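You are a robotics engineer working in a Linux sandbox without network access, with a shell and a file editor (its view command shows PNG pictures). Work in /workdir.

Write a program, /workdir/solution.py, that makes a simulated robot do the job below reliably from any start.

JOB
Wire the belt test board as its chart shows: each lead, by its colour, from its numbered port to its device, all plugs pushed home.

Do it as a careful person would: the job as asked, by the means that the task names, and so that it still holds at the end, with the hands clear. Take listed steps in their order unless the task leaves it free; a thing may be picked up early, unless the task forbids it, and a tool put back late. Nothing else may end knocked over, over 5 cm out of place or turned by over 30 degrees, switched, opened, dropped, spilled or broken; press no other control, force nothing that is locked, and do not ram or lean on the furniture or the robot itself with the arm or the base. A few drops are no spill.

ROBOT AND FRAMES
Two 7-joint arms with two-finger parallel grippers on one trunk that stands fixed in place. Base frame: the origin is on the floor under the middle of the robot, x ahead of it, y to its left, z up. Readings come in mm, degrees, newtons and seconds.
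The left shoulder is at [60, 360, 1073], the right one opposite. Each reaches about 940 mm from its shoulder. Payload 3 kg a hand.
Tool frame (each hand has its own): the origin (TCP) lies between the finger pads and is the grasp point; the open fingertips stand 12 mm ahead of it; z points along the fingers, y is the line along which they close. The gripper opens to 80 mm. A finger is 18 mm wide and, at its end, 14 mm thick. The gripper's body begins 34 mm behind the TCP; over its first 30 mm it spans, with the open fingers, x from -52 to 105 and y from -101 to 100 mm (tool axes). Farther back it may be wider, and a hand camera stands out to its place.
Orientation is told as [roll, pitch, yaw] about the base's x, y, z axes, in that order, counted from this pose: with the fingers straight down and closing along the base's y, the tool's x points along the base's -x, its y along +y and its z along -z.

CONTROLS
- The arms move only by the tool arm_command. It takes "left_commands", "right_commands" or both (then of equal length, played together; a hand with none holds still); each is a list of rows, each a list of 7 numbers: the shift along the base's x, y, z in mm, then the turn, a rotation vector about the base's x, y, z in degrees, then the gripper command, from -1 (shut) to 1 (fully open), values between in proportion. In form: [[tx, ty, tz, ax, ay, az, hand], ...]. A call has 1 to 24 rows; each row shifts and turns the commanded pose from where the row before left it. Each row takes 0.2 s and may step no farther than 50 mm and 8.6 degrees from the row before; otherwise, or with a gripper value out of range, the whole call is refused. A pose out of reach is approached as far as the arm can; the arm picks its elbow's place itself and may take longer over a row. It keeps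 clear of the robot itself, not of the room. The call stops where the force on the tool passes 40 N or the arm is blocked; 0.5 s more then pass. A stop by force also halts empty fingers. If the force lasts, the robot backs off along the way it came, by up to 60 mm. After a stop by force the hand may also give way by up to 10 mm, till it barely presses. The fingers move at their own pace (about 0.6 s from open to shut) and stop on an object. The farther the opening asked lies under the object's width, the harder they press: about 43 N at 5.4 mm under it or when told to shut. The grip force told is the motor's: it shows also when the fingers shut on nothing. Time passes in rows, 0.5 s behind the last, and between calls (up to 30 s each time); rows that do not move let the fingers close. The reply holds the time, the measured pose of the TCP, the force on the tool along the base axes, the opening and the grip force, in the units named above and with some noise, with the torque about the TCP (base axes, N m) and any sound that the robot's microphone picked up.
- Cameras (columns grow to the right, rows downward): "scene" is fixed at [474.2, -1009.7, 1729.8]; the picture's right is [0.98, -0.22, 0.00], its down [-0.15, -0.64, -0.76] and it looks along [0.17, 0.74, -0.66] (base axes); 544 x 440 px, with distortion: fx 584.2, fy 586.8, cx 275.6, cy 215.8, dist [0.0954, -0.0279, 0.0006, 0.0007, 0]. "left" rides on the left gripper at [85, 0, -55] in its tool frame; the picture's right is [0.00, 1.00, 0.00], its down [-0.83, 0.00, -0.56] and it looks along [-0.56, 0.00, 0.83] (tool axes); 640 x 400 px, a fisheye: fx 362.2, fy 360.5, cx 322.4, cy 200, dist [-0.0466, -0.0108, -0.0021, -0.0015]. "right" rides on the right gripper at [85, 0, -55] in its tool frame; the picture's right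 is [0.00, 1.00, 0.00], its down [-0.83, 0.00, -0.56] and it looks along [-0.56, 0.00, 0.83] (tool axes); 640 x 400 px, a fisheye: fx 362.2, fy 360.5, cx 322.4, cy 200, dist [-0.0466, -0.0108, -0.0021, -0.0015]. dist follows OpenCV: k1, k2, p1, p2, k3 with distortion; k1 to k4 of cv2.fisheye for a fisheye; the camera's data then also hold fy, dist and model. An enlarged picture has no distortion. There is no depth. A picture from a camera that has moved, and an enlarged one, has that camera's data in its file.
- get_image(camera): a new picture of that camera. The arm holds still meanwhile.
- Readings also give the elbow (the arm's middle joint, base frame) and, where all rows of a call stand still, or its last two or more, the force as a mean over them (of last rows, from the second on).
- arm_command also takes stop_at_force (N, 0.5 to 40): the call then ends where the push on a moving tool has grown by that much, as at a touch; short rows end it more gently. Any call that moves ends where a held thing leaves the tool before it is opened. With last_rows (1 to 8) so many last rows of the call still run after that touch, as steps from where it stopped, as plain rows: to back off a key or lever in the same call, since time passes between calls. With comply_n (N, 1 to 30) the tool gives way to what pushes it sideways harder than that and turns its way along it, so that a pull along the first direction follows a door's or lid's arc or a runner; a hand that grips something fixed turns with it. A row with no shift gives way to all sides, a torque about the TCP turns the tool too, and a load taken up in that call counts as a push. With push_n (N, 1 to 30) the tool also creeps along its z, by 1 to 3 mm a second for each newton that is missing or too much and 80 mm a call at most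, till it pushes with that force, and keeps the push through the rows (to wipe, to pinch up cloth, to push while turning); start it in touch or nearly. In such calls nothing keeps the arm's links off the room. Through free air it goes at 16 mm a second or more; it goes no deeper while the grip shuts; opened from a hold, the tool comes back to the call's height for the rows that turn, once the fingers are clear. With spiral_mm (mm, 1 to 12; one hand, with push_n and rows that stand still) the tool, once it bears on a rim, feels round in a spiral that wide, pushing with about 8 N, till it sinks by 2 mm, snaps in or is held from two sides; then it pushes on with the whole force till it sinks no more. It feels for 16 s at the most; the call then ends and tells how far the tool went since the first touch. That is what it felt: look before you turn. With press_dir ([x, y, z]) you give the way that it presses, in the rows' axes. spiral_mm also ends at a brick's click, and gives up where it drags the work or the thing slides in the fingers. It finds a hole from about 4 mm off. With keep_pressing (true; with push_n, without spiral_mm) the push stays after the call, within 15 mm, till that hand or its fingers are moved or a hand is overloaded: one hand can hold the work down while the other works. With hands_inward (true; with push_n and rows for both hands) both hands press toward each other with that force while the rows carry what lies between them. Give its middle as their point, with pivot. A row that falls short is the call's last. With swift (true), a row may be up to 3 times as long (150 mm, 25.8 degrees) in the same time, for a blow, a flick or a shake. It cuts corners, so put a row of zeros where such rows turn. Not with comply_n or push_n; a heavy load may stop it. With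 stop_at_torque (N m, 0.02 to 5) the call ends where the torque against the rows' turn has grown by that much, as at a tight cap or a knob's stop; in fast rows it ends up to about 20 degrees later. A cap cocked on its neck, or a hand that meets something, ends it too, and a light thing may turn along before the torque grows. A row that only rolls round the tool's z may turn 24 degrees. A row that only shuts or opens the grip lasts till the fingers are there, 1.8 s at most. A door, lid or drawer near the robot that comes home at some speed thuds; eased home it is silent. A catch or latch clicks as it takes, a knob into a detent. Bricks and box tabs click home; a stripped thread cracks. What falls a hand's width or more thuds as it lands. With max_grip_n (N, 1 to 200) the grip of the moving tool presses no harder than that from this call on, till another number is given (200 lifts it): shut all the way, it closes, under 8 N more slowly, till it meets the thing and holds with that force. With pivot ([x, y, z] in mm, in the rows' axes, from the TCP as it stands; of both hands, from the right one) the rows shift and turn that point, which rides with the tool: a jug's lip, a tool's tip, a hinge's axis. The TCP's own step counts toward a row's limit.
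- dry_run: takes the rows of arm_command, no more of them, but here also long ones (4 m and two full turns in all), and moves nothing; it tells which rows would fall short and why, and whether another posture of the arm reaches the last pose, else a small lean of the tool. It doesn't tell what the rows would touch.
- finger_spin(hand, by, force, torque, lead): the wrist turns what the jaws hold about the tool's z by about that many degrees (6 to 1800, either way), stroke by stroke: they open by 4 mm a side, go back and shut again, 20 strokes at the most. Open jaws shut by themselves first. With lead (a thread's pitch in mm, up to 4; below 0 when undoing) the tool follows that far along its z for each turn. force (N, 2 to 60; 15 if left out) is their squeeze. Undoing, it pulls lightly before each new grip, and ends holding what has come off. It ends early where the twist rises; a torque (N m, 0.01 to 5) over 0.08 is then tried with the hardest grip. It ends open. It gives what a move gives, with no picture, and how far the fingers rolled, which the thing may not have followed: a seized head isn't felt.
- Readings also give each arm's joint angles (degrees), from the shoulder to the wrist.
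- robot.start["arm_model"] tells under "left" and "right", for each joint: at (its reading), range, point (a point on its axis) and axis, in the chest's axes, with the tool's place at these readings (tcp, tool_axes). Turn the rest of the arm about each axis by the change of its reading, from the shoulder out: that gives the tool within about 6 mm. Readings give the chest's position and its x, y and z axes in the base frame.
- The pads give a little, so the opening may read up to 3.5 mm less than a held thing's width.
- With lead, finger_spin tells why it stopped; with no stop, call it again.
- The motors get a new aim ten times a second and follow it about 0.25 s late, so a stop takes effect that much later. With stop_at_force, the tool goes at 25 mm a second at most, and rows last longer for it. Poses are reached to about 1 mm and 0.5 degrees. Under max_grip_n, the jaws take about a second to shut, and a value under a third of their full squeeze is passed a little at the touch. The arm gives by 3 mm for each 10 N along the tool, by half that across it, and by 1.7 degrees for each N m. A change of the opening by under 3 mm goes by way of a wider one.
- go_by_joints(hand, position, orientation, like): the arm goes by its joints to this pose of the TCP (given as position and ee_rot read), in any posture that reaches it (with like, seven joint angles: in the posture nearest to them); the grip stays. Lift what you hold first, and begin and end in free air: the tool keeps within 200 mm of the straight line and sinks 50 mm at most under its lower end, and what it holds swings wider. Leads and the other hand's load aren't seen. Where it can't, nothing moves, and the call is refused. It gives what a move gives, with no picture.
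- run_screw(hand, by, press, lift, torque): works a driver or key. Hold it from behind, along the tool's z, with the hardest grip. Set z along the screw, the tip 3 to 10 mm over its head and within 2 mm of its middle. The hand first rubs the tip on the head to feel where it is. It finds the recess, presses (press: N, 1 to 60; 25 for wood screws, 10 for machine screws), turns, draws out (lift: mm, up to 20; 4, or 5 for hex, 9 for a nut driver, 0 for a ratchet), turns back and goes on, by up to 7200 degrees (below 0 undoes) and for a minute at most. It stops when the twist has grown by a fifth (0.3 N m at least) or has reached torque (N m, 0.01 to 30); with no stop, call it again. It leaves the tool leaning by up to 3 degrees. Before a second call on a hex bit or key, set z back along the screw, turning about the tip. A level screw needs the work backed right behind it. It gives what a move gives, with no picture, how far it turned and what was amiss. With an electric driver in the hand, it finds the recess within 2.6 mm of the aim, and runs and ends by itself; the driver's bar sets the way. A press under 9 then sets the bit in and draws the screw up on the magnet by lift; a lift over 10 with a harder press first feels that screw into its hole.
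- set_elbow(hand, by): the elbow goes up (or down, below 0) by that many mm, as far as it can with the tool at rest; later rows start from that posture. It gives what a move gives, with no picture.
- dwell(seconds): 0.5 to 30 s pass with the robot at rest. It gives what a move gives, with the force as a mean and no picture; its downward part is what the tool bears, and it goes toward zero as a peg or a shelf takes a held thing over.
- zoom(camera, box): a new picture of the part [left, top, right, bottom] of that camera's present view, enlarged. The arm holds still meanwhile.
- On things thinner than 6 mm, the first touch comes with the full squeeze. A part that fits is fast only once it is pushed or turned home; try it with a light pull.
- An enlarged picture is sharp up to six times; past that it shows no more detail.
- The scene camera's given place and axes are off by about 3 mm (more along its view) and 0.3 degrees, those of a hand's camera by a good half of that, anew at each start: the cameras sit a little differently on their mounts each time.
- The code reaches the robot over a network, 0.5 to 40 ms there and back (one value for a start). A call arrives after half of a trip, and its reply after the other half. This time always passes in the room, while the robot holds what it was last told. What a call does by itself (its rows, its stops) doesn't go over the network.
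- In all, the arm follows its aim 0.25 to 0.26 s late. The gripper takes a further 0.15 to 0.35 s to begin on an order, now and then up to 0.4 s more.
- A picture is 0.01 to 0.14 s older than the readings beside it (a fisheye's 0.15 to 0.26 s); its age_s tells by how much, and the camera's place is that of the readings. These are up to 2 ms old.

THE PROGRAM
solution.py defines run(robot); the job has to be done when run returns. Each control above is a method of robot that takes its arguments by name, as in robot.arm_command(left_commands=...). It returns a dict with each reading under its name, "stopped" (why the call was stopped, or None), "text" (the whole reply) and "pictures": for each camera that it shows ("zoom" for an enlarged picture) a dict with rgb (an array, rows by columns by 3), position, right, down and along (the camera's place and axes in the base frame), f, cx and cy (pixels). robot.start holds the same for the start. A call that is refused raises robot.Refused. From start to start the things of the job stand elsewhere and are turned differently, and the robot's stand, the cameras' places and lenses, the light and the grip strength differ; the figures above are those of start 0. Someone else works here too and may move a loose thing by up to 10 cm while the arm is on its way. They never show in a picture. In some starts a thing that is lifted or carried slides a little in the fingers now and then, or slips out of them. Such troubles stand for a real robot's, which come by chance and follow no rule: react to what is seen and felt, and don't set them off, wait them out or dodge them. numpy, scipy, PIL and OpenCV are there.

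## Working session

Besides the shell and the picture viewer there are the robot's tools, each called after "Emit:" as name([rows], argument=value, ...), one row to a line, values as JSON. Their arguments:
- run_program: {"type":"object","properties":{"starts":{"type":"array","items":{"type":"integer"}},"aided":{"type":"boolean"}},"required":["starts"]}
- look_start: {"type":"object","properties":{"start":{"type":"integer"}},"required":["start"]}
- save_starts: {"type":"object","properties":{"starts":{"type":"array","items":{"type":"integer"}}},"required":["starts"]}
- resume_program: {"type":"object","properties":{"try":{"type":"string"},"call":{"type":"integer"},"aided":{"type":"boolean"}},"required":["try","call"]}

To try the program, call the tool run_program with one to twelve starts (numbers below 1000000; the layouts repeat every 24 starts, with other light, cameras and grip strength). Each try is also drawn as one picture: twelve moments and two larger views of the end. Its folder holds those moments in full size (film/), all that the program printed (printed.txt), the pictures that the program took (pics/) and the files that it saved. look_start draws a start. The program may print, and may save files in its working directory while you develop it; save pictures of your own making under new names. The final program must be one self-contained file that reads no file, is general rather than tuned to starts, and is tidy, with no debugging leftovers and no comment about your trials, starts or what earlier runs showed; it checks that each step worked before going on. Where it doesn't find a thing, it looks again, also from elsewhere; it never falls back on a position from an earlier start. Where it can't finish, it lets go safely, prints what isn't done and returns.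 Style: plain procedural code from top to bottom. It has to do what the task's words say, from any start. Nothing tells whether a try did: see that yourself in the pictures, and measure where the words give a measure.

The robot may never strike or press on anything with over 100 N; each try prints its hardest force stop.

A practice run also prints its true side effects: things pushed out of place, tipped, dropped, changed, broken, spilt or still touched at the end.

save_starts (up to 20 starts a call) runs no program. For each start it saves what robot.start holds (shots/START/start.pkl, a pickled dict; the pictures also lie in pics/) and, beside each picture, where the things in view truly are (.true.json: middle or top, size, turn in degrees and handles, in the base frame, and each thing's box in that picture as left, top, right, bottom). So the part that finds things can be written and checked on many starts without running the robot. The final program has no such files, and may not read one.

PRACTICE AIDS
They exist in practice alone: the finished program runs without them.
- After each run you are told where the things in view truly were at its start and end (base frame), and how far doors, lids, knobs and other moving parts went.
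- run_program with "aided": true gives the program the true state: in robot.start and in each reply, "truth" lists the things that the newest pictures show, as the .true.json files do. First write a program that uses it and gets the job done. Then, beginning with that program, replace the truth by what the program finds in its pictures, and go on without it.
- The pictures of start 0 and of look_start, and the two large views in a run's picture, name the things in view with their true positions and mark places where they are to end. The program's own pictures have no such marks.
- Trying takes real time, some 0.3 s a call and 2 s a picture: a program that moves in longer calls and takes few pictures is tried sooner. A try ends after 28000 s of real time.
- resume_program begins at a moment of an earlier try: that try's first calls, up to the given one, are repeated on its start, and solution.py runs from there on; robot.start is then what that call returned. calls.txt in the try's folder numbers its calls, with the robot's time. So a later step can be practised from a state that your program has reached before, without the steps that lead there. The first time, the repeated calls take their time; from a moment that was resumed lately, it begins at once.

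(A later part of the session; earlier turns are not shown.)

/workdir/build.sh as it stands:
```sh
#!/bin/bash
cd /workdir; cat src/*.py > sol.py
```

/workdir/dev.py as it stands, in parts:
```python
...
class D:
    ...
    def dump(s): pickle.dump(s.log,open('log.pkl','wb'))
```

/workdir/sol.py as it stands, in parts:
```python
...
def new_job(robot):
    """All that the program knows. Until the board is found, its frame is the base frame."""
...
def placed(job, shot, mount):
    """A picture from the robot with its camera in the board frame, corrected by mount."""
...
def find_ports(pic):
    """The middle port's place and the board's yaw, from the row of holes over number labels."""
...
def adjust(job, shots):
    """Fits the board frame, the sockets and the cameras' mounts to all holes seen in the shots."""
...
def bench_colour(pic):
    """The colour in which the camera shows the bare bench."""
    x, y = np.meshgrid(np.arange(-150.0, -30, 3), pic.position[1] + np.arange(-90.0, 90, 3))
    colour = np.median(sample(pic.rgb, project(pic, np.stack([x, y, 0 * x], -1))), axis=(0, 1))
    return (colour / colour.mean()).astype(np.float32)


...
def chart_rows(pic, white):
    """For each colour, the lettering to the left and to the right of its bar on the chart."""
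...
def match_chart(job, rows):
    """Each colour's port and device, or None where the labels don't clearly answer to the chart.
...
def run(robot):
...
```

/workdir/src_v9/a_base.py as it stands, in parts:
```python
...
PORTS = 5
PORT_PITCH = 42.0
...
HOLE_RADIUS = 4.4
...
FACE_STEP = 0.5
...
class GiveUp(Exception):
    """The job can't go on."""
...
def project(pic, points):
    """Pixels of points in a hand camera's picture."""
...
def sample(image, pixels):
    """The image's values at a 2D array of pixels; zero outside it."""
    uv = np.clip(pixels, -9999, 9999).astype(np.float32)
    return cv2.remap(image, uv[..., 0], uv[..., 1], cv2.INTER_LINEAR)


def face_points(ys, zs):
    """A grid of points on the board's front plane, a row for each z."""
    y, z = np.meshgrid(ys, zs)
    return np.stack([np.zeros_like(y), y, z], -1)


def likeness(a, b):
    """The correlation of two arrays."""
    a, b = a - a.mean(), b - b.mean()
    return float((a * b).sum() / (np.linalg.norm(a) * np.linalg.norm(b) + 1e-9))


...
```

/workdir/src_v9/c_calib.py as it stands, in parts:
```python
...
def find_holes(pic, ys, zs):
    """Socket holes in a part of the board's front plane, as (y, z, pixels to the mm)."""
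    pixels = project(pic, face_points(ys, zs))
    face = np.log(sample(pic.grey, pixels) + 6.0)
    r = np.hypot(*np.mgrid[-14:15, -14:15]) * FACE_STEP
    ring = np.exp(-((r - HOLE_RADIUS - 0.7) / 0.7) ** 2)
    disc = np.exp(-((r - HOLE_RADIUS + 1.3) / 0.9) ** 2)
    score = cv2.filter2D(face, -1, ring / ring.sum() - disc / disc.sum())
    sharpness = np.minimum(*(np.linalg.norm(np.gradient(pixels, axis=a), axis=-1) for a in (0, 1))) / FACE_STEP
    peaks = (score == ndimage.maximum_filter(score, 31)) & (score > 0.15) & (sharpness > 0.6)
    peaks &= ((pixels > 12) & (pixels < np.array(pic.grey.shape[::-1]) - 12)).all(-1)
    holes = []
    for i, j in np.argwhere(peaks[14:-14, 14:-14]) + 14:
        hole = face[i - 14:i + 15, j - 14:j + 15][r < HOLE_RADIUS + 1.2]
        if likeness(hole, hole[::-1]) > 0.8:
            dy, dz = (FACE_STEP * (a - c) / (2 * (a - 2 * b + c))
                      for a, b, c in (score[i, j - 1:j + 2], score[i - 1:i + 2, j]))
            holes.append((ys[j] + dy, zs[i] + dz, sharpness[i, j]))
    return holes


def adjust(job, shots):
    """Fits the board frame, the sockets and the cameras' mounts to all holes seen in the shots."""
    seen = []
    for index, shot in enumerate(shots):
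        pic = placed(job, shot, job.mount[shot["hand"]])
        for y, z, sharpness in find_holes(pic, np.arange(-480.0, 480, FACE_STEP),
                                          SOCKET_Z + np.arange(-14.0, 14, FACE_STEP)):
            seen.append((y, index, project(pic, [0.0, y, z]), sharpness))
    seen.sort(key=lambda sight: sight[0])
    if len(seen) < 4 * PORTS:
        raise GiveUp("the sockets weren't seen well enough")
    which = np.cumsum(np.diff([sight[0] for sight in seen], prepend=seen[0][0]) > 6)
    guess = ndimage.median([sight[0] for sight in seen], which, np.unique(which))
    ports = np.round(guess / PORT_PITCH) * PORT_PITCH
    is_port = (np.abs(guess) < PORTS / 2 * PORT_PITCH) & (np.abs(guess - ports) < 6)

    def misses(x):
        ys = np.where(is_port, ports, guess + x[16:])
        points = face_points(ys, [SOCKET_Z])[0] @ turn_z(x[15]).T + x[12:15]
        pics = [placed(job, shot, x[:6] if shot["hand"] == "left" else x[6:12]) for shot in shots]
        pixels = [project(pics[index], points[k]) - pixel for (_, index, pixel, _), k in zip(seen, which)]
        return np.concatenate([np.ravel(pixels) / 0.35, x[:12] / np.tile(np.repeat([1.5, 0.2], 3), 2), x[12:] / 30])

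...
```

```bash
cd /workdir; head -30 runs/037_start113/log.txt | cut -c1-300; cat runs/037_start113/pics/$(ls runs/037_start113/pics | grep json | sed -n 5p); head -30 runs/037_start113/calls.txt | cut -c1-200
```

```text
chart scores [0.95 0.99 0.99 0.98 0.95] [0.73 0.84 0.73 0.72 0.63]
chart scores [0.86 0.9  0.4  0.94 0.88] [0.58 0.41 0.39 0.42 0.43]
leads {'o': 36.7, 'y': 32.7, 'g': 26.1, 'b': 58.3, 'p': 4.3}
plan 1 t=64 real 206 n38 R blue>pull - c0.4 yaw 10 s1 w14 b245 at -32,-457
closer 1 t=74 real 224 n41 R blue>pull - c0.4 yaw 10 s1 w14 b245 at -31,-460
lowered 0.0 True 14.5
shut 3.2 41.5 [ -31.2 -460.8   15.8]
ELBOW n48 arm_command [50.7, 362.7, 1397.1] [334.5, -510.1, 1169.8] [479.9, 380.3, 999.6] [0.0, 0.3, -0.2]
carry True None 3.2 [0.9 0.4 0.4]
ELBOW n49 arm_command [50.7, 362.7, 1397.1] [334.1, -510.4, 1172.0] [479.9, 380.4, 999.5] [0.0, 0.3, -0.2]
ELBOW n50 arm_command [50.7, 362.7, 1397.1] [335.5, -509.2, 1160.5] [479.9, 380.4, 999.5] [0.0, 0.3, -0.2]
ELBOW n51 arm_command [50.7, 362.7, 1397.1] [335.5, -509.2, 1160.5] [479.9, 380.4, 999.5] [0.0, 0.3, -0.2]
leads {'o': 32.7, 'y': 32.7, 'g': 26.1, 'b': 58.9, 'p': 0.3}
plan 2 t=104 real 302 n58 R green>pull - c0.4 yaw 8 s-1 w14 b245 at -162,-426
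closer 2 t=114 real 317 n61 R green>pull - c0.5 yaw 0 s-1 w14 b245 at -166,-428
lowered 1.0 False 14.5
shut 3.3 42.0 [-167.3 -427.7   15.5]
carry True None 2.7 [ 1.3 -0.1  0.8]
leads {'o': 28.7, 'y': 28.7, 'g': 27.0, 'b': 59.0, 'p': -3.8}
plan 3 t=141 real 374 n76 R purple>-255 direct c0.4 yaw -81 s1 w28 b8 at -210,-63
closer 3 t=151 real 389 n79 R purple>-255 direct c0.4 yaw -81 s1 w28 b8 at -209,-66
lowered 1.5 False 14.5
shut 13.9 41.8 [-209.9  -67.4   16.1]
TEST after tow purple
tow 85 0.0 False
carry True None 13.9 [ 0.1  0.1 -0.5]
carry True None 13.9 [-0.7 -0.5 -0.9]
carry True None 13.8 [ 0.2  0.2 -0.1]
spot (array([-160.,    0.,   14.]), np.float64(90.0))
carry True None 13.8 [ 0.2  0.6 -0.4]
{"position": [584.8, 282.7, 905.5], "right": [-0.0036, 1.0, -0.0043], "down": [0.4652, 0.0056, 0.8852], "along": [0.8852, 0.0012, -0.4652], "f": 362.2, "cx": 322.4, "cy": 200.0, "fy": 360.5, "dist": [-0.0466, -0.0108, -0.0021, -0.0015], "model": "fisheye", "age_s": 0.2}1 1.6 s arm_command
2 3.5 s arm_command
3 3.5 s get_image
4 6.5 s arm_command
5 6.6 s get_image
6 8.9 s arm_command
7 8.9 s get_image
8 11.3 s arm_command
9 11.3 s get_image
10 14.7 s arm_command
11 14.7 s get_image
12 17.5 s arm_command
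13 17.5 s get_image
14 19.7 s arm_command
15 19.7 s get_image
16 21.6 s arm_command
17 21.7 s zoom
18 24.8 s arm_command
19 27.5 s arm_command
20 27.5 s get_image
21 29.9 s arm_command
22 29.9 s get_image
23 32.3 s arm_command
24 32.3 s get_image
25 35.7 s arm_command
26 35.7 s get_image
27 38.4 s arm_command
28 38.5 s get_image
29 40.6 s arm_command
30 40.6 s get_image
```

```bash
cd /workdir; cat > t_adj.py <<'EOF'
"""Replays board finding + adjust on the pictures of runs."""
import sys, glob, json, os, numpy as np, cv2
from types import SimpleNamespace as R
from multiprocessing import Pool
import sol as S
S.DEBUG=lambda *a,**k:None
def shot(f):
    d=json.load(open(f[:-4]+'.json')); rgb=cv2.imread(f)[...,::-1].copy()
    hand='left' if 'left' in f else 'right'
    return dict(d,rgb=rgb,hand=hand,grey=rgb.astype(np.float32).mean(-1))
def load(run):
    fs=[f for f in sorted(glob.glob(run+'/pics/*.png')) if not os.path.basename(f).startswith('000')]
    job=S.new_job(R(start=None)); k=0
    for k,f in enumerate(fs[:6]):
        found=S.find_ports(S.placed(job,shot(f),np.zeros(6)))
        if found:
            job.origin,job.board_yaw=found[0]-[0,0,S.SOCKET_Z],found[1]; break
    fs=fs[k+1:k+15]
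    shots=[shot(f) for f in fs if 'zoom' not in f]
    zooms=[dict(shot(f),hand=h) for f,h in zip([f for f in fs if 'zoom' in f],S.HANDS)]
    return job,shots,zooms
def one(run):
    try:
        job,shots,zooms=load(run)
        o0=job.origin.copy(); y0=job.board_yaw
        S.adjust(job,shots)
        s='%s d=%s dyaw %.2f '%(run[5:],(job.origin-o0).round(1),job.board_yaw-y0)+' '.join('%.1f%s'%(k.y,'p' if k.is_port else '') for k in job.sockets)
        w=None
        for z,i in zip(zooms,(5,11)):
            white=S.bench_colour(S.placed(job,shots[i],job.mount[z['hand']]))
            rows=S.chart_rows(S.placed(job,z,job.mount[z['hand']]),white)
            if rows and not w: w=S.match_chart(job,rows)
        ok=w and all(abs(w[c][0]-a)<3 and abs(w[c][1]-b)<3 for c,(a,b) in dict(yellow=(84,-175),green=(42,335),orange=(0,-345),blue=(-42,210),purple=(-84,-255)).items())
        return ('OK   ' if ok and len(job.sockets)==10 else 'ODD  ' if ok else 'NONE ' if not w else 'WRONG ')+s
    except Exception as e:
        return 'ERR %s %r'%(run,e)
if __name__=='__main__':
    runs=[r for a in sys.argv[1:] for r in sorted(glob.glob('runs/'+a+'*')) if os.path.isdir(r+'/pics')]
    with Pool(os.cpu_count()) as p:
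        for s in p.imap(one,runs): print(s)
EOF
./build.sh; nproc; time OMP_NUM_THREADS=1 python3 t_adj.py 028 031 034 035 037
```

```text
2
OK   028_start52 d=[-1.   1.2 -3.4] dyaw -0.26 -344.9 -255.0 -175.0 -84.0p -42.0p 0.0p 42.0p 84.0p 209.9 335.0
OK   028_start54 d=[-0.4  3.3  0.6] dyaw 0.14 -345.0 -254.9 -175.0 -84.0p -42.0p 0.0p 42.0p 84.0p 209.9 335.0
OK   028_start55 d=[-0.4 -0.  -1.3] dyaw -0.21 -345.4 -255.3 -175.2 -84.0p -42.0p -0.0p 42.0p 84.0p 210.3 335.3
OK   028_start59 d=[2.7 0.8 0.7] dyaw -0.07 -345.0 -255.0 -175.0 -84.0p -42.0p 0.0p 42.0p 84.0p 209.9 334.9
OK   028_start62 d=[-3.5  1.3  1.8] dyaw -0.14 -345.1 -255.1 -175.1 -84.0p -42.0p 0.0p 42.0p 84.0p 210.1 335.3
OK   028_start63 d=[-0.6 -1.4 -1.3] dyaw -0.36 -344.9 -254.9 -175.0 -84.0p -42.0p -0.0p 42.0p 84.0p 210.2 335.3
OK   028_start64 d=[-1.6  2.7 -1.1] dyaw -0.22 -344.9 -254.8 -174.9 -84.0p -42.0p 0.0p 42.0p 84.0p 210.0 335.1
OK   028_start65 d=[2.1 1.5 0.5] dyaw 0.02 -344.7 -254.8 -175.0 -84.0p -42.0p 0.0p 42.0p 84.0p 210.0 335.1
OK   028_start66 d=[0.4 0.3 1.9] dyaw -0.04 -344.8 -254.8 -174.9 -84.0p -42.0p -0.0p 42.0p 84.0p 209.9 335.0
OK   028_start69 d=[ 1.5 -0.6  1.4] dyaw -0.06 -345.0 -254.9 -174.9 -84.0p -42.0p -0.0p 42.0p 84.0p 210.3 335.1
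OK   028_start71 d=[-0.3  2.3  0.1] dyaw -0.02 -345.0 -254.9 -174.9 -84.0p -42.0p 0.0p 42.0p 84.0p 209.9 334.8
OK   028_start84 d=[ 0.8 -0.6 -1.4] dyaw 0.10 -345.0 -255.0 -175.0 -84.0p -42.0p -0.0p 42.0p 84.0p 210.3 335.1
OK   031_start72 d=[-2.3  2.   0.4] dyaw 0.12 -344.9 -255.1 -175.0 -84.0p -42.0p 0.0p 42.0p 84.0p 210.1 335.0
OK   031_start73 d=[0.3 0.9 0.6] dyaw 0.01 -345.0 -255.0 -174.9 -84.0p -42.0p -0.0p 42.0p 84.0p 210.1 334.9
OK   031_start74 d=[-0.9  2.2 -0.7] dyaw 0.04 -344.7 -254.8 -174.9 -84.0p -42.0p 0.0p 42.0p 84.0p 210.1 335.2
OK   031_start75 d=[ 1.7 -0.9 -0.3] dyaw 0.44 -345.4 -255.0 -175.0 -84.0p -42.0p -0.0p 42.0p 84.0p 210.2 335.1
OK   031_start77 d=[0.4 0.2 2.6] dyaw -0.33 -345.1 -255.1 -175.1 -84.0p -42.0p -0.0p 42.0p 84.0p 210.2 335.5
OK   031_start80 d=[-2.8  0.5 -0.9] dyaw -0.09 -345.1 -255.1 -175.1 -84.0p -42.0p 0.0p 42.0p 84.0p 210.0 334.9
OK   031_start81 d=[ 4.5 -0.1  0.2] dyaw -0.45 -345.3 -255.2 -175.1 -84.0p -42.0p -0.0p 42.0p 84.0p 210.1 334.9
OK   031_start82 d=[ 2.   1.2 -1.2] dyaw 0.34 -344.8 -254.7 -174.8 -84.0p -42.0p -0.0p 42.0p 84.0p 210.0 335.0
OK   031_start85 d=[0.5 2.4 1.3] dyaw 0.13 -344.7 -254.7 -174.8 -84.0p -42.0p 0.0p 42.0p 84.0p 209.8 334.7
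OK   031_start91 d=[-0.  -0.9 -1.5] dyaw -0.01 -344.9 -255.1 -175.1 -84.0p -42.0p -0.0p 42.0p 84.0p 210.2 335.1
OK   031_start92 d=[-0.3  3.6  0.4] dyaw -0.02 -344.9 -254.9 -175.0 -84.0p -42.0p 0.0p 42.0p 84.0p 210.0 335.0
OK   031_start94 d=[-0.1  0.6  1.2] dyaw 0.14 -345.2 -255.2 -175.2 -84.0p -42.0p -0.0p 42.0p 84.0p 210.2 335.1
OK   034_start100 d=[-0.1  1.4  3.6] dyaw 0.06 -345.0 -254.9 -174.9 -84.0p -42.0p -0.0p 42.0p 84.0p 210.1 335.0
OK   034_start102 d=[-2.   2.5  2.6] dyaw 0.04 -345.1 -254.8 -174.8 -84.0p -42.0p 0.0p 42.0p 84.0p 210.0 334.8
OK   034_start103 d=[2.9 1.  0.6] dyaw 0.15 -344.9 -254.9 -175.0 -84.0p -42.0p 0.0p 42.0p 84.0p 210.2 334.8
OK   034_start104 d=[ 1.1 -2.7  0.7] dyaw -0.36 -344.8 -254.9 -174.9 -84.0p -42.0p -0.0p 42.0p 84.0p 210.0 335.1
OK   034_start107 d=[ 2.1 -0.1 -0.5] dyaw 0.04 -345.2 -255.1 -175.0 -84.0p -42.0p -0.0p 42.0p 84.0p 210.4 335.4
ODD  034_start108 d=[ 1.7 -0.3  0.6] dyaw 0.30 -344.9 -255.0 -175.0 -84.0p -42.0p -0.0p 42.0p 84.0p 210.2 252.7 335.4
OK   034_start112 d=[-2.7 -0.1  1.1] dyaw 0.12 -345.3 -255.3 -175.2 -84.0p -42.0p 0.0p 42.0p 84.0p 210.0 334.8
ODD  034_start113 d=[1.1 0.2 2. ] dyaw 0.11 -345.2 -255.1 -175.0 -84.0p -42.0p -0.0p 42.0p 83.9 84.0p 209.7 210.1 334.9
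OK   034_start114 d=[-1.6  1.5  2.1] dyaw 0.01 -344.6 -254.7 -174.8 -84.0p -42.0p 0.0p 42.0p 84.0p 209.8 334.9
OK   034_start117 d=[ 1.9  1.2 -0.5] dyaw -0.05 -344.7 -254.7 -174.7 -84.0p -42.0p 0.0p 42.0p 84.0p 210.0 334.8
OK   034_start119 d=[-1.9  0.8  0.9] dyaw -0.32 -344.9 -254.9 -174.9 -84.0p -42.0p 0.0p 42.0p 84.0p 210.1 334.8
OK   034_start98 d=[ 0.7 -0.1 -1. ] dyaw 0.12 -345.1 -255.1 -175.1 -84.0p -42.0p -0.0p 42.0p 84.0p 210.2 335.3
OK   035_start100 d=[-0.1  1.1  3.3] dyaw 0.07 -345.3 -255.2 -175.1 -84.0p -42.0p 0.0p 42.0p 84.0p 210.1 335.0
OK   035_start102 d=[-2.4  2.6  2. ] dyaw 0.06 -344.8 -254.8 -174.9 -84.0p -42.0p 0.0p 42.0p 84.0p 210.1 334.9
OK   035_start104 d=[ 1.4 -2.6 -0. ] dyaw -0.37 -345.0 -255.1 -175.0 -84.0p -42.0p -0.0p 42.0p 84.0p 210.1 335.3
OK   035_start107 d=[2.  0.2 0.2] dyaw 0.23 -345.0 -255.0 -175.1 -84.0p -42.0p -0.0p 42.0p 84.0p 210.6 335.7
ODD  035_start113 d=[1.2 0.2 0.9] dyaw 0.16 -345.1 -255.1 -175.1 -84.0p -42.0p -0.0p 42.0p 83.8 84.0p 209.7 210.0 335.0
OK   035_start114 d=[-1.5  1.6  3. ] dyaw 0.01 -345.1 -254.9 -174.9 -84.0p -42.0p 0.0p 42.0p 84.0p 209.9 334.5
OK   035_start117 d=[ 2.   0.9 -1.2] dyaw -0.04 -344.8 -254.9 -174.9 -84.0p -42.0p 0.0p 42.0p 84.0p 210.2 335.2
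OK   035_start119 d=[-0.9  0.7  1.6] dyaw -0.41 -345.0 -254.9 -174.9 -84.0p -42.0p 0.0p 42.0p 84.0p 209.9 334.9
OK   035_start18 d=[-2.   0.6  2.4] dyaw -0.02 -345.2 -255.0 -175.0 -84.0p -42.0p 0.0p 42.0p 84.0p 210.1 334.9
OK   035_start42 d=[-1.7  0.5  0.4] dyaw -0.20 -344.7 -254.8 -174.9 -84.0p -42.0p -0.0p 42.0p 84.0p 210.0 335.0
OK   035_start66 d=[0.3 0.7 1.5] dyaw -0.01 -344.8 -254.8 -174.8 -84.0p -42.0p -0.0p 42.0p 84.0p 209.8 334.9
OK   035_start77 d=[-0.   0.4  1.1] dyaw -0.15 -345.2 -255.3 -175.2 -84.0p -42.0p -0.0p 42.0p 84.0p 210.2 335.3
OK   037_start100 d=[0.3 1.4 2.5] dyaw 0.08 -345.2 -255.3 -175.1 -84.0p -42.0p 0.0p 42.0p 84.0p 210.3 335.1
OK   037_start102 d=[-1.9  2.7  2. ] dyaw 0.02 -345.0 -254.8 -174.9 -84.0p -42.0p 0.0p 42.0p 84.0p 210.1 335.0
OK   037_start104 d=[ 1.6 -2.5  0.3] dyaw -0.44 -345.0 -255.0 -175.0 -84.0p -42.0p -0.0p 42.0p 84.0p 210.1 335.1
OK   037_start107 d=[1.6 0.2 0.3] dyaw 0.15 -345.0 -255.0 -175.1 -84.0p -42.0p -0.0p 42.0p 84.0p 210.2 335.3
WRONG 037_start113 d=[0.8 0.1 1.6] dyaw 0.25 -345.2 -255.1 -175.0 -84.0p -42.0p -0.0p 42.0p 83.6 84.0p 210.1
NONE 037_start114 d=[-1.3  1.5  3.1] dyaw -0.22 -344.5 -254.6 -174.8 -84.0p -42.0p 0.0p 42.0p 84.0p 210.0
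OK   037_start117 d=[ 1.1  0.8 -2. ] dyaw -0.21 -344.8 -254.8 -174.9 -84.0p -42.0p 0.0p 42.0p 84.0p 210.1 335.2
OK   037_start119 d=[-1.6  0.1  2. ] dyaw -0.22 -344.8 -254.8 -174.9 -84.0p -42.0p -0.0p 42.0p 84.0p 210.0 334.8
OK   037_start18 d=[0.  0.3 2. ] dyaw 0.15 -345.2 -255.1 -175.0 -84.0p -42.0p 0.0p 42.0p 84.0p 210.0 334.7
OK   037_start42 d=[-1.6  0.5  1.1] dyaw -0.32 -344.9 -254.7 -174.8 -84.0p -42.0p -0.0p 42.0p 84.0p 209.9 334.9
NONE 037_start66 d=[0.3 0.6 1.9] dyaw -0.12 -344.8 -254.8 -174.9 -84.0p -42.0p -0.0p 42.0p 84.0p 209.9
OK   037_start77 d=[-0.1  0.5  1.4] dyaw -0.24 -345.2 -255.1 -175.1 -84.0p -42.0p 0.0p 42.0p 84.0p 210.1 335.4
real	7m58.602s
user	15m32.631s
sys	0m3.915s
```

```bash
cd /workdir; cat > t_adj2.py <<'EOF'
from t_adj import *
for run in sys.argv[1:]:
    job,shots,zooms=load('runs/'+run)
    print(run,job.origin.round(1),job.board_yaw)
    for rnd in range(2):
        for i,s in enumerate(shots):
            pic=S.placed(job,s,job.mount[s['hand']])
            h=S.find_holes(pic,np.arange(-480.0,480,S.FACE_STEP),S.SOCKET_Z+np.arange(-14.0,14,S.FACE_STEP))
            print(' ',i,s['hand'][0],pic.position.round(),' '.join('%.1f/%.1f(%.1f)'%x for x in sorted(h)))
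        S.adjust(job,shots); print(' '.join('%.1f%s'%(k.y,'p' if k.is_port else '') for k in job.sockets),job.mount)
EOF
python3 t_adj2.py 037_start113 037_start114
```

```text
037_start113 [782.9   1.  737.6] -0.07244432197831771
  0 l [-198.  281.  168.] 41.9/52.8(0.7) 83.7/52.7(0.8) 209.7/52.7(1.3)
  1 l [-194.  356.  146.] 83.7/52.1(0.6)
  2 l [-162.  253.  155.] 41.9/52.1(0.8) 83.7/52.2(1.1) 209.9/52.8(1.6)
  3 l [-164.   79.  154.] 0.7/53.6(1.4) 42.5/53.4(1.6) 84.3/53.2(1.6) 209.9/52.6(1.3)
  4 l [-179.   41.  136.] -174.0/53.4(0.7) -83.5/53.3(1.3) -41.7/53.3(1.5) 0.1/53.4(1.6) 42.0/53.3(1.6) 83.8/53.3(1.6) 209.4/53.3(1.0)
  5 l [-240.   71.  213.] -175.1/52.5(0.7) -84.1/52.4(0.9) -42.1/52.3(1.0) -0.1/52.4(1.0) 41.9/52.3(1.0) 83.8/52.2(1.0) 209.9/52.2(1.0)
  6 r [-196. -280.  168.] -347.0/55.0(1.4) -259.5/55.0(1.4) -181.6/55.0(1.3) -92.7/54.9(0.9) -51.9/54.9(0.7)
  7 r [-193. -355.  145.] -348.3/53.8(1.5) -260.7/53.9(1.4) -94.1/53.8(0.6)
  8 r [-161. -254.  155.] -256.6/54.7(1.6) -179.4/54.7(1.5) -91.5/54.6(1.1) -51.0/54.6(0.9)
  9 r [-161.  -76.  154.] -178.3/52.0(1.4) -88.4/52.1(1.6) -46.9/52.2(1.6) -5.4/52.2(1.5)
  10 r [-180.  -40.  136.] -253.1/53.3(0.7) -175.2/53.6(1.2) -86.6/53.4(1.6) -45.7/53.4(1.6) -4.7/53.4(1.6) 36.2/53.4(1.6) 77.2/53.4(1.3)
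  11 r [-237.  -70.  212.] -255.5/54.0(0.8) -176.9/54.0(1.0) -87.6/54.2(1.1) -46.5/54.2(1.1) -5.3/54.2(1.0) 36.0/54.2(1.0) 77.1/54.3(1.0)
-345.2 -255.1 -175.0 -84.0p -42.0p -0.0p 42.0p 83.6 84.0p 210.1 {'left': array([-0.49485068, -1.22319936, -0.47157892,  0.48090429, -0.16389684,
        0.11785057]), 'right': array([ 3.31528441, -0.52531982, -3.80530921,  0.09720001, -0.13367556,
        0.13653179])}
  0 l [-199.  282.  165.] 42.1/52.2(0.7) 84.0/52.2(0.8) 209.9/52.2(1.3)
  1 l [-195.  357.  144.] 84.0/52.0(0.6)
  2 l [-163.  254.  153.] 41.7/51.8(0.8) 83.7/51.8(1.1) 210.1/51.9(1.6) 335.1/52.0(1.4)
  3 l [-165.   78.  152.] 0.3/51.8(1.4) 42.3/51.9(1.6) 84.3/51.9(1.6) 210.1/52.0(1.3)
  4 l [-181.   41.  134.] -175.5/52.0(0.7) -84.2/52.0(1.2) -42.2/52.0(1.5) -0.1/52.1(1.6) 42.0/52.1(1.6) 84.1/52.1(1.6) 210.2/52.1(1.0)
  5 l [-241.   71.  211.] -84.1/51.9(0.9) -42.0/51.8(1.0) 0.0/51.9(1.0) 42.1/51.9(1.0) 84.1/51.8(1.0) 210.1/51.9(1.0)
  6 r [-202. -276.  168.] -345.2/52.0(1.3) -255.2/52.0(1.3) -175.2/51.9(1.3) -84.1/51.9(0.9) -42.2/51.8(0.7)
  7 r [-200. -352.  146.] -345.1/51.7(1.5) -254.9/51.9(1.4) -83.2/51.8(0.6)
  8 r [-167. -252.  156.] -255.2/51.9(1.6) -175.1/52.0(1.5) -84.0/52.1(1.1) -42.1/52.2(0.9)
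  9 r [-163.  -71.  155.] -174.5/52.1(1.4) -83.7/52.2(1.6) -41.9/52.2(1.6) 0.0/52.2(1.5)
  10 r [-184.  -36.  137.] -254.6/52.0(0.7) -174.7/52.2(1.2) -84.0/52.0(1.6) -42.1/52.0(1.6) -0.2/52.0(1.6) 41.8/52.0(1.5) 83.6/52.0(1.3)
  11 r [-242.  -65.  212.] -255.0/51.9(0.8) -175.0/51.9(1.0) -84.1/52.1(1.0) -42.2/52.1(1.0) -0.3/52.1(1.0) 41.7/52.1(1.0) 83.6/52.1(1.0)
-345.1 -255.0 -174.9 -84.0p -42.0p -0.0p 42.0p 84.0p 210.1 335.1 {'left': array([-0.46445223, -1.2050003 , -0.45897057,  0.47884177, -0.15603577,
        0.1163689 ]), 'right': array([ 3.29318099, -0.52410549, -3.82679912,  0.09672325, -0.14402292,
        0.13358878])}
037_start114 [786.   97.5 737.3] 0.1748643450290412
  0 l [-195.  278.  167.] 42.3/52.6(0.7) 84.3/52.5(0.8) 210.2/53.0(1.4)
  1 l [-194.  354.  146.] 83.0/51.8(0.6)
  2 l [-161.  253.  154.] 40.4/51.4(0.8) 82.6/51.5(1.1) 209.6/52.2(1.6)
  3 l [-161.   73.  153.] 0.5/52.4(1.5) 42.5/52.5(1.6) 84.4/52.5(1.6) 209.7/52.6(1.3)
  4 l [-177.   38.  137.] -175.8/52.2(0.7) -84.3/52.4(1.3) -42.3/52.4(1.5) -0.3/52.6(1.6) 41.8/52.6(1.6) 83.7/52.6(1.6) 208.9/53.0(1.0)
  5 l [-240.   70.  213.] -176.3/51.6(0.7) -84.7/51.8(0.9) -42.5/51.9(1.0) -0.5/52.0(1.0) 41.7/52.1(1.0) 83.6/52.2(1.0) 209.4/52.7(1.0)
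  6 r [-196. -278.  167.] -345.5/52.4(1.3) -253.2/52.4(1.4) -171.1/52.3(1.3) -78.0/52.4(0.8) -35.0/52.4(0.7)
  7 r [-191. -357.  148.] -344.0/53.6(1.5) -251.9/53.5(1.4)
  8 r [-162. -255.  154.] -254.8/54.0(1.6) -173.3/53.9(1.5) -80.7/53.9(1.0) -38.1/53.9(0.8)
  9 r [-163.  -77.  155.] -258.0/53.0(1.0) -175.3/53.1(1.5) -81.6/53.2(1.6) -38.5/53.2(1.6) 4.7/53.3(1.4)
  10 r [-179.  -41.  136.] -259.5/53.8(0.7) -177.3/53.6(1.2) -84.1/53.6(1.6) -41.0/53.6(1.6) 2.0/53.7(1.6) 45.0/53.6(1.5) 88.0/53.5(1.2)
  11 r [-239.  -69.  212.] -257.6/52.8(0.8) -176.1/52.7(1.0) -83.5/52.8(1.0) -40.8/52.8(1.0) 2.0/52.9(1.0) 44.7/52.9(1.0) 87.5/52.9(0.9)
-344.5 -254.6 -174.8 -84.0p -42.0p 0.0p 42.0p 84.0p 210.0 {'left': array([ 1.53801747,  0.87599474, -2.41257506,  0.14446542, -0.02122667,
        0.03629104]), 'right': array([ 0.74016672,  1.1991873 ,  2.55230265, -0.026013  ,  0.02532281,
       -0.10991861])}
  0 l [-197.  277.  165.] 42.3/51.9(0.7) 84.1/51.8(0.8) 210.0/51.9(1.3)
  1 l [-195.  354.  145.] 84.2/52.0(0.6)
  2 l [-160.  253.  153.] 42.8/52.3(0.8) 84.4/52.2(1.1) 210.2/52.3(1.6)
  3 l [-161.   72.  152.] -0.1/51.9(1.5) 41.9/51.9(1.6) 83.9/51.8(1.6) 210.0/51.8(1.3)
  4 l [-178.   38.  136.] -174.6/52.2(0.7) -83.9/52.2(1.3) -42.0/52.1(1.6) -0.1/52.1(1.6) 41.9/52.1(1.7) 83.9/52.0(1.6) 209.9/52.0(1.0)
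  5 l [-240.   69.  212.] -174.9/52.1(0.7) -84.0/52.0(0.9) -42.0/52.0(1.0) -0.2/51.9(1.0) 41.9/51.9(1.0) 83.8/51.9(1.0) 209.9/51.9(1.0)
  6 r [-191. -279.  164.] -344.5/52.2(1.4) -254.6/52.1(1.4) -174.6/52.0(1.3) -83.5/52.1(0.8) -41.4/52.2(0.7)
  7 r [-186. -357.  144.] -344.5/52.2(1.5) -254.8/52.0(1.4)
  8 r [-158. -255.  150.] -254.4/52.2(1.7) -174.8/52.1(1.5) -84.1/52.0(1.1) -42.4/52.0(0.8)
  9 r [-159.  -80.  150.] -255.4/51.6(1.0) -175.1/51.8(1.5) -84.0/51.8(1.6) -42.0/51.9(1.6) 0.1/51.9(1.5)
  10 r [-175.  -42.  133.] -254.6/52.0(0.7) -174.7/52.0(1.2) -83.9/51.9(1.7) -41.9/51.9(1.7) 0.1/52.0(1.7) 42.2/51.9(1.5) 84.3/51.8(1.3)
  11 r [-235.  -71.  208.] -254.8/51.9(0.9) -174.9/51.9(1.0) -84.1/52.0(1.1) -42.1/52.0(1.1) -0.1/52.0(1.1) 41.9/52.1(1.0) 84.1/52.0(0.9)
-344.6 -254.6 -174.8 -84.0p -42.0p -0.0p 42.0p 84.0p 210.0 {'left': array([ 1.543814  ,  0.88046577, -2.40621011,  0.14148055, -0.0219425 ,
        0.0355063 ]), 'right': array([ 0.76314458,  1.16181228,  2.5611377 , -0.02006433,  0.02893525,
       -0.11223431])}
```

```bash
cd /workdir; cat > t_adj3.py <<'EOF'
from t_adj import *
from scipy import ndimage
rows=[]
for run in sys.argv[1:]:
    job,shots,zooms=load('runs/'+run)
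    S.adjust(job,shots)
    row=[]
    for i,s in enumerate(shots[:4]):
        pic=S.placed(job,s,job.mount[s['hand']])
        ys=335-np.arange(-30,30,.5); zs=52-np.arange(-20,45,.5)
        px=S.project(pic,S.face_points(ys,zs))
        im=S.sample(pic.rgb,px)
        row.append(cv2.resize(im,None,fx=2,fy=2)[...,::-1])
        face=np.log(S.sample(pic.grey,px)+6)
        r=np.hypot(*np.mgrid[-14:15,-14:15])*.5
        ring=np.exp(-((r-S.HOLE_RADIUS-0.7)/0.7)**2); disc=np.exp(-((r-S.HOLE_RADIUS+1.3)/0.9)**2)
        sc=cv2.filter2D(face,-1,ring/ring.sum()-disc/disc.sum())
        sub=sc[30:50,50:70]; a,b=np.unravel_index(sub.argmax(),sub.shape); a+=30;b+=50
        hole=face[a-14:a+15,b-14:b+15][r<S.HOLE_RADIUS+1.2]
        print(run,i,'score %.2f'%sc[a,b],'sym %.2f'%S.likeness(hole,hole[::-1]),ys[b],zs[a],px[40,60].round())
    rows.append(np.hstack(row))
cv2.imwrite('v/a.png',np.vstack(rows))
EOF
python3 t_adj3.py 037_start113 037_start114 034_start100 031_start72
```

```text
037_start113 0 score 0.33 sym 0.79 334.5 52.0 [405. 185.]
037_start113 1 score 0.33 sym 0.78 335.0 52.0 [371. 292.]
037_start113 2 score 0.35 sym 0.86 335.0 52.0 [625. 184.]
037_start113 3 score 0.07 sym -0.54 340.0 47.5 [459. 352.]
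037_start114 0 score 0.21 sym 0.63 335.0 51.5 [412. 188.]
037_start114 1 score 0.35 sym 0.76 335.0 52.0 [375. 291.]
037_start114 2 score 0.30 sym 0.79 335.0 52.5 [627. 181.]
037_start114 3 score 0.02 sym 0.14 335.0 51.0 [465. 355.]
034_start100 0 score 0.23 sym 0.76 335.0 52.0 [409. 184.]
034_start100 1 score 0.28 sym 0.88 335.0 52.0 [374. 292.]
034_start100 2 score 0.24 sym 0.92 335.0 52.0 [624. 183.]
034_start100 3 score 0.02 sym -0.98 340.0 57.0 [461. 351.]
031_start72 0 score 0.40 sym 0.77 335.0 52.0 [405. 182.]
031_start72 1 score 0.43 sym 0.70 335.0 52.0 [377. 284.]
031_start72 2 score 0.42 sym 0.82 336.0 51.5 [624. 181.]
031_start72 3 score 0.01 sym -0.56 334.0 55.5 [465. 349.]
```

View /workdir/v/a.png

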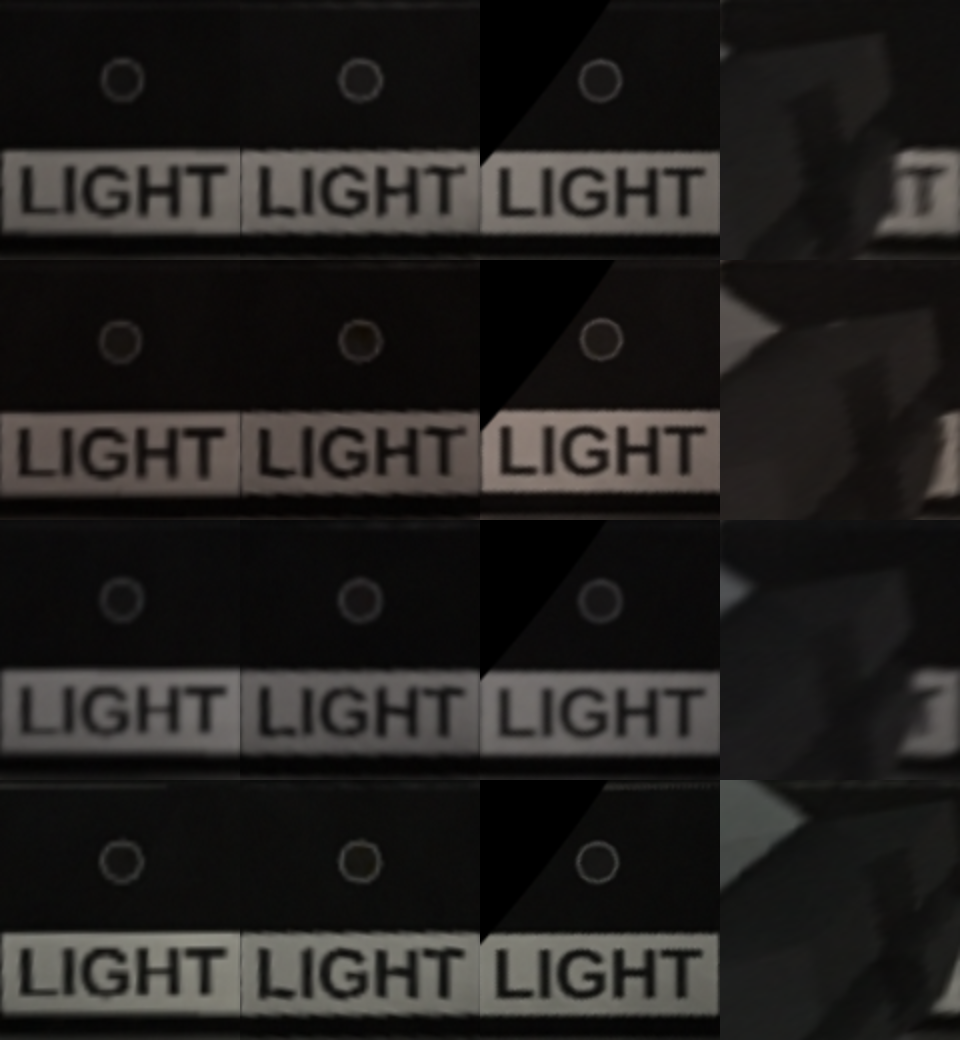

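```bash
cd /workdir; cat > t_adj4.py <<'EOF'
from t_adj import *
from scipy import ndimage
import pickle
SOCK=np.array([-345,-255,-175,-84,-42,0,42,84,210,335.])
def cands(run):
    job,shots,zooms=load(run); out=[]
    S.adjust(job,shots)
    ys=np.arange(-480.0,480,.5); zs=52+np.arange(-14.0,14,.5)
    for n,s in enumerate(shots):
        pic=S.placed(job,s,job.mount[s['hand']])
        pixels=S.project(pic,S.face_points(ys,zs))
        face=np.log(S.sample(pic.grey,pixels)+6.0)
        r=np.hypot(*np.mgrid[-14:15,-14:15])*.5
        ring=np.exp(-((r-S.HOLE_RADIUS-0.7)/0.7)**2); disc=np.exp(-((r-S.HOLE_RADIUS+1.3)/0.9)**2)
        score=cv2.filter2D(face,-1,ring/ring.sum()-disc/disc.sum())
        sharp=np.minimum(*(np.linalg.norm(np.gradient(pixels,axis=a),axis=-1) for a in (0,1)))/.5
        peaks=(score==ndimage.maximum_filter(score,31))&(score>0.10)&(sharp>0.6)
        peaks&=((pixels>12)&(pixels<np.array(pic.grey.shape[::-1])-12)).all(-1)
        for i,j in np.argwhere(peaks[14:-14,14:-14])+14:
            true=np.abs(SOCK-ys[j]).min()<2.1 and abs(zs[i]-52)<1.6
            out.append((run,n,ys[j],zs[i],true,score[i,j],sharp[i,j],face[i-14:i+15,j-14:j+15].copy()))
    return out
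if __name__=='__main__':
    runs=[r for a in sys.argv[1:] for r in sorted(glob.glob('runs/'+a+'*')) if os.path.isdir(r+'/pics')]
    with Pool(2) as p: res=sum(p.map(cands,runs),[])
    pickle.dump(res,open('v/cands.pkl','wb'))
EOF
time OMP_NUM_THREADS=1 python3 t_adj4.py 028 031 034 037
cat > t_adj5.py <<'EOF'
import pickle,numpy as np, sol as S
from scipy import ndimage
res=pickle.load(open('v/cands.pkl','rb'))
r=np.hypot(*np.mgrid[-14:15,-14:15])*.5
def sym(f,R=5.6): h=f[r<R]; return S.likeness(h,h[::-1])
def rad(f,R=5.6):
    k=np.round(r[r<R]*2).astype(int); h=f[r<R]
    return S.likeness(h,ndimage.mean(h,k,k))
T=np.array([c[4] for c in res]); sc=np.array([c[5] for c in res]); y=np.array([c[2] for c in res])
print(len(res),T.sum())
for name,fn in (('sym',sym),('rad',rad),('rad6.5',lambda f:rad(f,6.5))):
    v=np.array([fn(c[7]) for c in res])
    for lim in (.1,.15):
        m=sc>lim
        print(name,lim,'true',np.percentile(v[T&m],[0,1,5,50]).round(2),'light',np.percentile(v[T&m&(y>300)],[0,5,25,50]).round(2),(T&m&(y>300)).sum(),'false top',np.sort(v[~T&m])[-8:].round(2),(~T&m).sum())
v=np.array([rad(c[7]) for c in res])
for k in np.argsort(-v*(~T))[:12]: print(res[k][:7],round(v[k],2))
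EOF
python3 t_adj5.py
```

```text
4892 2865
sym 0.1 true [-0.5  -0.08  0.82  0.96] light [0.19 0.64 0.79 0.86] 139 false top [0.73 0.73 0.74 0.76 0.79 0.8  0.85 0.9 ] 2027
sym 0.15 true [-0.5  -0.05  0.83  0.96] light [0.55 0.68 0.79 0.86] 135 false top [0.71 0.71 0.73 0.73 0.74 0.76 0.8  0.85] 1436
rad 0.1 true [0.37 0.6  0.93 0.98] light [0.63 0.86 0.91 0.93] 139 false top [0.75 0.75 0.75 0.76 0.79 0.79 0.83 0.83] 2027
rad 0.15 true [0.37 0.61 0.93 0.98] light [0.81 0.87 0.91 0.93] 135 false top [0.69 0.7  0.71 0.71 0.72 0.73 0.74 0.75] 1436
rad6.5 0.1 true [0.37 0.57 0.93 0.98] light [0.54 0.87 0.91 0.93] 139 false top [0.77 0.77 0.78 0.78 0.81 0.81 0.85 0.85] 2027
rad6.5 0.15 true [0.37 0.58 0.93 0.98] light [0.85 0.89 0.91 0.93] 135 false top [0.71 0.72 0.73 0.73 0.74 0.74 0.76 0.76] 1436
('runs/031_start77', 1, np.float64(385.0), np.float64(48.0), np.False_, np.float32(0.123022765), np.float64(1.4675479377760796)) 0.83
('runs/028_start71', 1, np.float64(383.0), np.float64(48.5), np.False_, np.float32(0.11797558), np.float64(1.4854897740545396)) 0.83
('runs/031_start94', 1, np.float64(385.5), np.float64(48.0), np.False_, np.float32(0.1334929), np.float64(1.4918174787082745)) 0.79
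('runs/028_start63', 1, np.float64(385.0), np.float64(48.5), np.False_, np.float32(0.14139608), np.float64(1.483111522790859)) 0.79
('runs/028_start55', 1, np.float64(384.5), np.float64(48.5), np.False_, np.float32(0.1374198), np.float64(1.4795453874482793)) 0.76
('runs/031_start74', 1, np.float64(384.5), np.float64(49.0), np.False_, np.float32(0.13080738), np.float64(1.4858357993758702)) 0.75
('runs/037_start42', 1, np.float64(383.5), np.float64(48.0), np.False_, np.float32(0.10954314), np.float64(1.4673894808553907)) 0.75
('runs/037_start119', 1, np.float64(384.0), np.float64(48.0), np.False_, np.float32(0.1424882), np.float64(1.4613428851531927)) 0.75
('runs/034_start103', 7, np.float64(-201.0), np.float64(58.5), np.False_, np.float32(0.15815514), np.float64(1.0900452617716914)) 0.75
('runs/034_start113', 1, np.float64(385.0), np.float64(48.0), np.False_, np.float32(0.16061887), np.float64(1.475357949058039)) 0.74
('runs/037_start107', 1, np.float64(384.5), np.float64(48.5), np.False_, np.float32(0.13283554), np.float64(1.4769698915453287)) 0.74
('runs/037_start100', 1, np.float64(385.0), np.float64(47.5), np.False_, np.float32(0.1278553), np.float64(1.4683147180071316)) 0.74
real	1m38.308s
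user	3m9.515s
sys	0m1.663s
```

```bash
cd /workdir; cat > e_v10.py <<'EOF'
from ed import *
sub("c_calib.py","""    holes = []
    for i, j in np.argwhere(peaks[14:-14, 14:-14]) + 14:
        hole = face[i - 14:i + 15, j - 14:j + 15][r < HOLE_RADIUS + 1.2]
        if likeness(hole, hole[::-1]) > 0.8:
""","""    holes, inside = [], r < HOLE_RADIUS + 2.1
    circles = np.rint(r[inside] / FACE_STEP).astype(int)
    for i, j in np.argwhere(peaks[14:-14, 14:-14]) + 14:
        hole = face[i - 14:i + 15, j - 14:j + 15][inside]
        if likeness(hole, ndimage.mean(hole, circles, circles)) > 0.83:
""")
sub("c_calib.py","""    seen.sort(key=lambda sight: sight[0])
    if len(seen) < 4 * PORTS:
        raise GiveUp("the sockets weren't seen well enough")
    which = np.cumsum(np.diff([sight[0] for sight in seen], prepend=seen[0][0]) > 6)
""","""    same = PORT_PITCH / 3
    seen = [sight for sight in seen if sum(abs(other[0] - sight[0]) < same for other in seen) > 1]
    seen.sort(key=lambda sight: sight[0])
    if len(seen) < 4 * PORTS:
        raise GiveUp("the sockets weren't seen well enough")
    which = np.cumsum(np.diff([sight[0] for sight in seen], prepend=seen[0][0]) > same)
""")
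sub("c_calib.py","& (np.abs(guess - ports) < 6)","& (np.abs(guess - ports) < same)")
EOF
PYTHONPATH=. python3 e_v10.py; ./build.sh; time OMP_NUM_THREADS=1 python3 t_adj.py 034 035_start113 037 028_start5 | cut -c1-150
```

```text
OK   034_start100 d=[-0.1  1.4  3.6] dyaw 0.06 -345.0 -254.9 -174.9 -84.0p -42.0p -0.0p 42.0p 84.0p 210.1 335.0
OK   034_start102 d=[-2.   2.5  2.6] dyaw 0.03 -345.1 -254.9 -174.9 -84.0p -42.0p 0.0p 42.0p 84.0p 210.0 334.9
OK   034_start103 d=[2.9 1.1 0.8] dyaw 0.15 -344.9 -254.9 -175.0 -84.0p -42.0p 0.0p 42.0p 84.0p 210.1 335.0
OK   034_start104 d=[ 1.1 -2.7  0.7] dyaw -0.36 -344.8 -254.9 -174.9 -84.0p -42.0p -0.0p 42.0p 84.0p 210.0 335.1
OK   034_start107 d=[ 2.1  0.  -0.3] dyaw 0.04 -345.2 -255.1 -175.0 -84.0p -42.0p -0.0p 42.0p 84.0p 210.3 335.5
OK   034_start108 d=[ 1.8 -0.1  0.4] dyaw 0.29 -344.9 -255.0 -175.0 -84.0p -42.0p -0.0p 42.0p 84.0p 210.1 335.3
OK   034_start112 d=[-2.7 -0.1  1.1] dyaw 0.11 -345.3 -255.3 -175.2 -84.0p -42.0p 0.0p 42.0p 84.0p 209.9 334.9
OK   034_start113 d=[1.1 0.3 2. ] dyaw 0.11 -345.2 -255.1 -175.0 -84.0p -42.0p -0.0p 42.0p 84.0p 210.0 334.9
OK   034_start114 d=[-1.6  1.4  2. ] dyaw 0.00 -344.6 -254.7 -174.8 -84.0p -42.0p 0.0p 42.0p 84.0p 209.9 334.8
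OK   034_start117 d=[ 1.9  1.2 -0.6] dyaw -0.05 -344.7 -254.7 -174.8 -84.0p -42.0p 0.0p 42.0p 84.0p 210.1 334.9
OK   034_start119 d=[-1.9  0.8  0.9] dyaw -0.32 -344.9 -254.9 -174.9 -84.0p -42.0p 0.0p 42.0p 84.0p 210.1 334.8
OK   034_start98 d=[ 0.7 -0.1 -1. ] dyaw 0.12 -345.1 -255.1 -175.1 -84.0p -42.0p -0.0p 42.0p 84.0p 210.2 335.3
OK   035_start113 d=[1.2 0.3 1. ] dyaw 0.15 -345.1 -255.1 -175.1 -84.0p -42.0p -0.0p 42.0p 84.0p 210.0 335.0
OK   037_start100 d=[0.3 1.4 2.6] dyaw 0.08 -345.3 -255.3 -175.1 -84.0p -42.0p 0.0p 42.0p 84.0p 210.3 335.2
OK   037_start102 d=[-1.9  2.7  2.1] dyaw 0.01 -345.0 -255.0 -174.9 -84.0p -42.0p 0.0p 42.0p 84.0p 210.1 335.0
OK   037_start104 d=[ 1.6 -2.5  0.3] dyaw -0.44 -345.0 -255.0 -175.0 -84.0p -42.0p -0.0p 42.0p 84.0p 210.1 335.1
OK   037_start107 d=[1.6 0.2 0.3] dyaw 0.15 -345.0 -255.0 -175.1 -84.0p -42.0p -0.0p 42.0p 84.0p 210.2 335.3
OK   037_start113 d=[0.9 0.1 1.8] dyaw 0.24 -345.2 -255.0 -175.0 -84.0p -42.0p -0.0p 42.0p 84.0p 210.1 334.9
OK   037_start114 d=[-1.3  1.4  2.9] dyaw -0.22 -344.5 -254.6 -174.8 -84.0p -42.0p 0.0p 42.0p 84.0p 210.0 335.1
OK   037_start117 d=[ 1.1  0.8 -2. ] dyaw -0.21 -344.8 -254.8 -174.9 -84.0p -42.0p 0.0p 42.0p 84.0p 210.1 335.1
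OK   037_start119 d=[-1.6  0.1  2. ] dyaw -0.22 -344.8 -254.8 -174.9 -84.0p -42.0p -0.0p 42.0p 84.0p 210.0 334.8
OK   037_start18 d=[0.  0.2 2. ] dyaw 0.14 -345.2 -255.1 -175.0 -84.0p -42.0p 0.0p 42.0p 84.0p 210.0 334.8
OK   037_start42 d=[-1.6  0.5  1.1] dyaw -0.32 -344.9 -254.7 -174.8 -84.0p -42.0p -0.0p 42.0p 84.0p 209.9 334.9
OK   037_start66 d=[0.3 0.6 1.8] dyaw -0.12 -344.8 -254.8 -174.9 -84.0p -42.0p -0.0p 42.0p 84.0p 209.9 335.0
OK   037_start77 d=[-0.1  0.6  1.5] dyaw -0.24 -345.2 -255.1 -175.1 -84.0p -42.0p 0.0p 42.0p 84.0p 210.1 335.3
OK   028_start52 d=[-1.   1.2 -3.4] dyaw -0.26 -344.9 -255.0 -175.0 -84.0p -42.0p 0.0p 42.0p 84.0p 209.9 335.0
OK   028_start54 d=[-0.4  3.3  0.6] dyaw 0.13 -345.0 -254.9 -175.0 -84.0p -42.0p 0.0p 42.0p 84.0p 210.0 335.0
OK   028_start55 d=[-0.4 -0.  -1.2] dyaw -0.20 -345.4 -255.3 -175.2 -84.0p -42.0p -0.0p 42.0p 84.0p 210.3 335.3
OK   028_start59 d=[2.7 0.8 0.7] dyaw -0.07 -345.0 -255.0 -175.0 -84.0p -42.0p 0.0p 42.0p 84.0p 209.9 334.9
real	4m0.532s
user	7m39.872s
sys	0m1.420s
```

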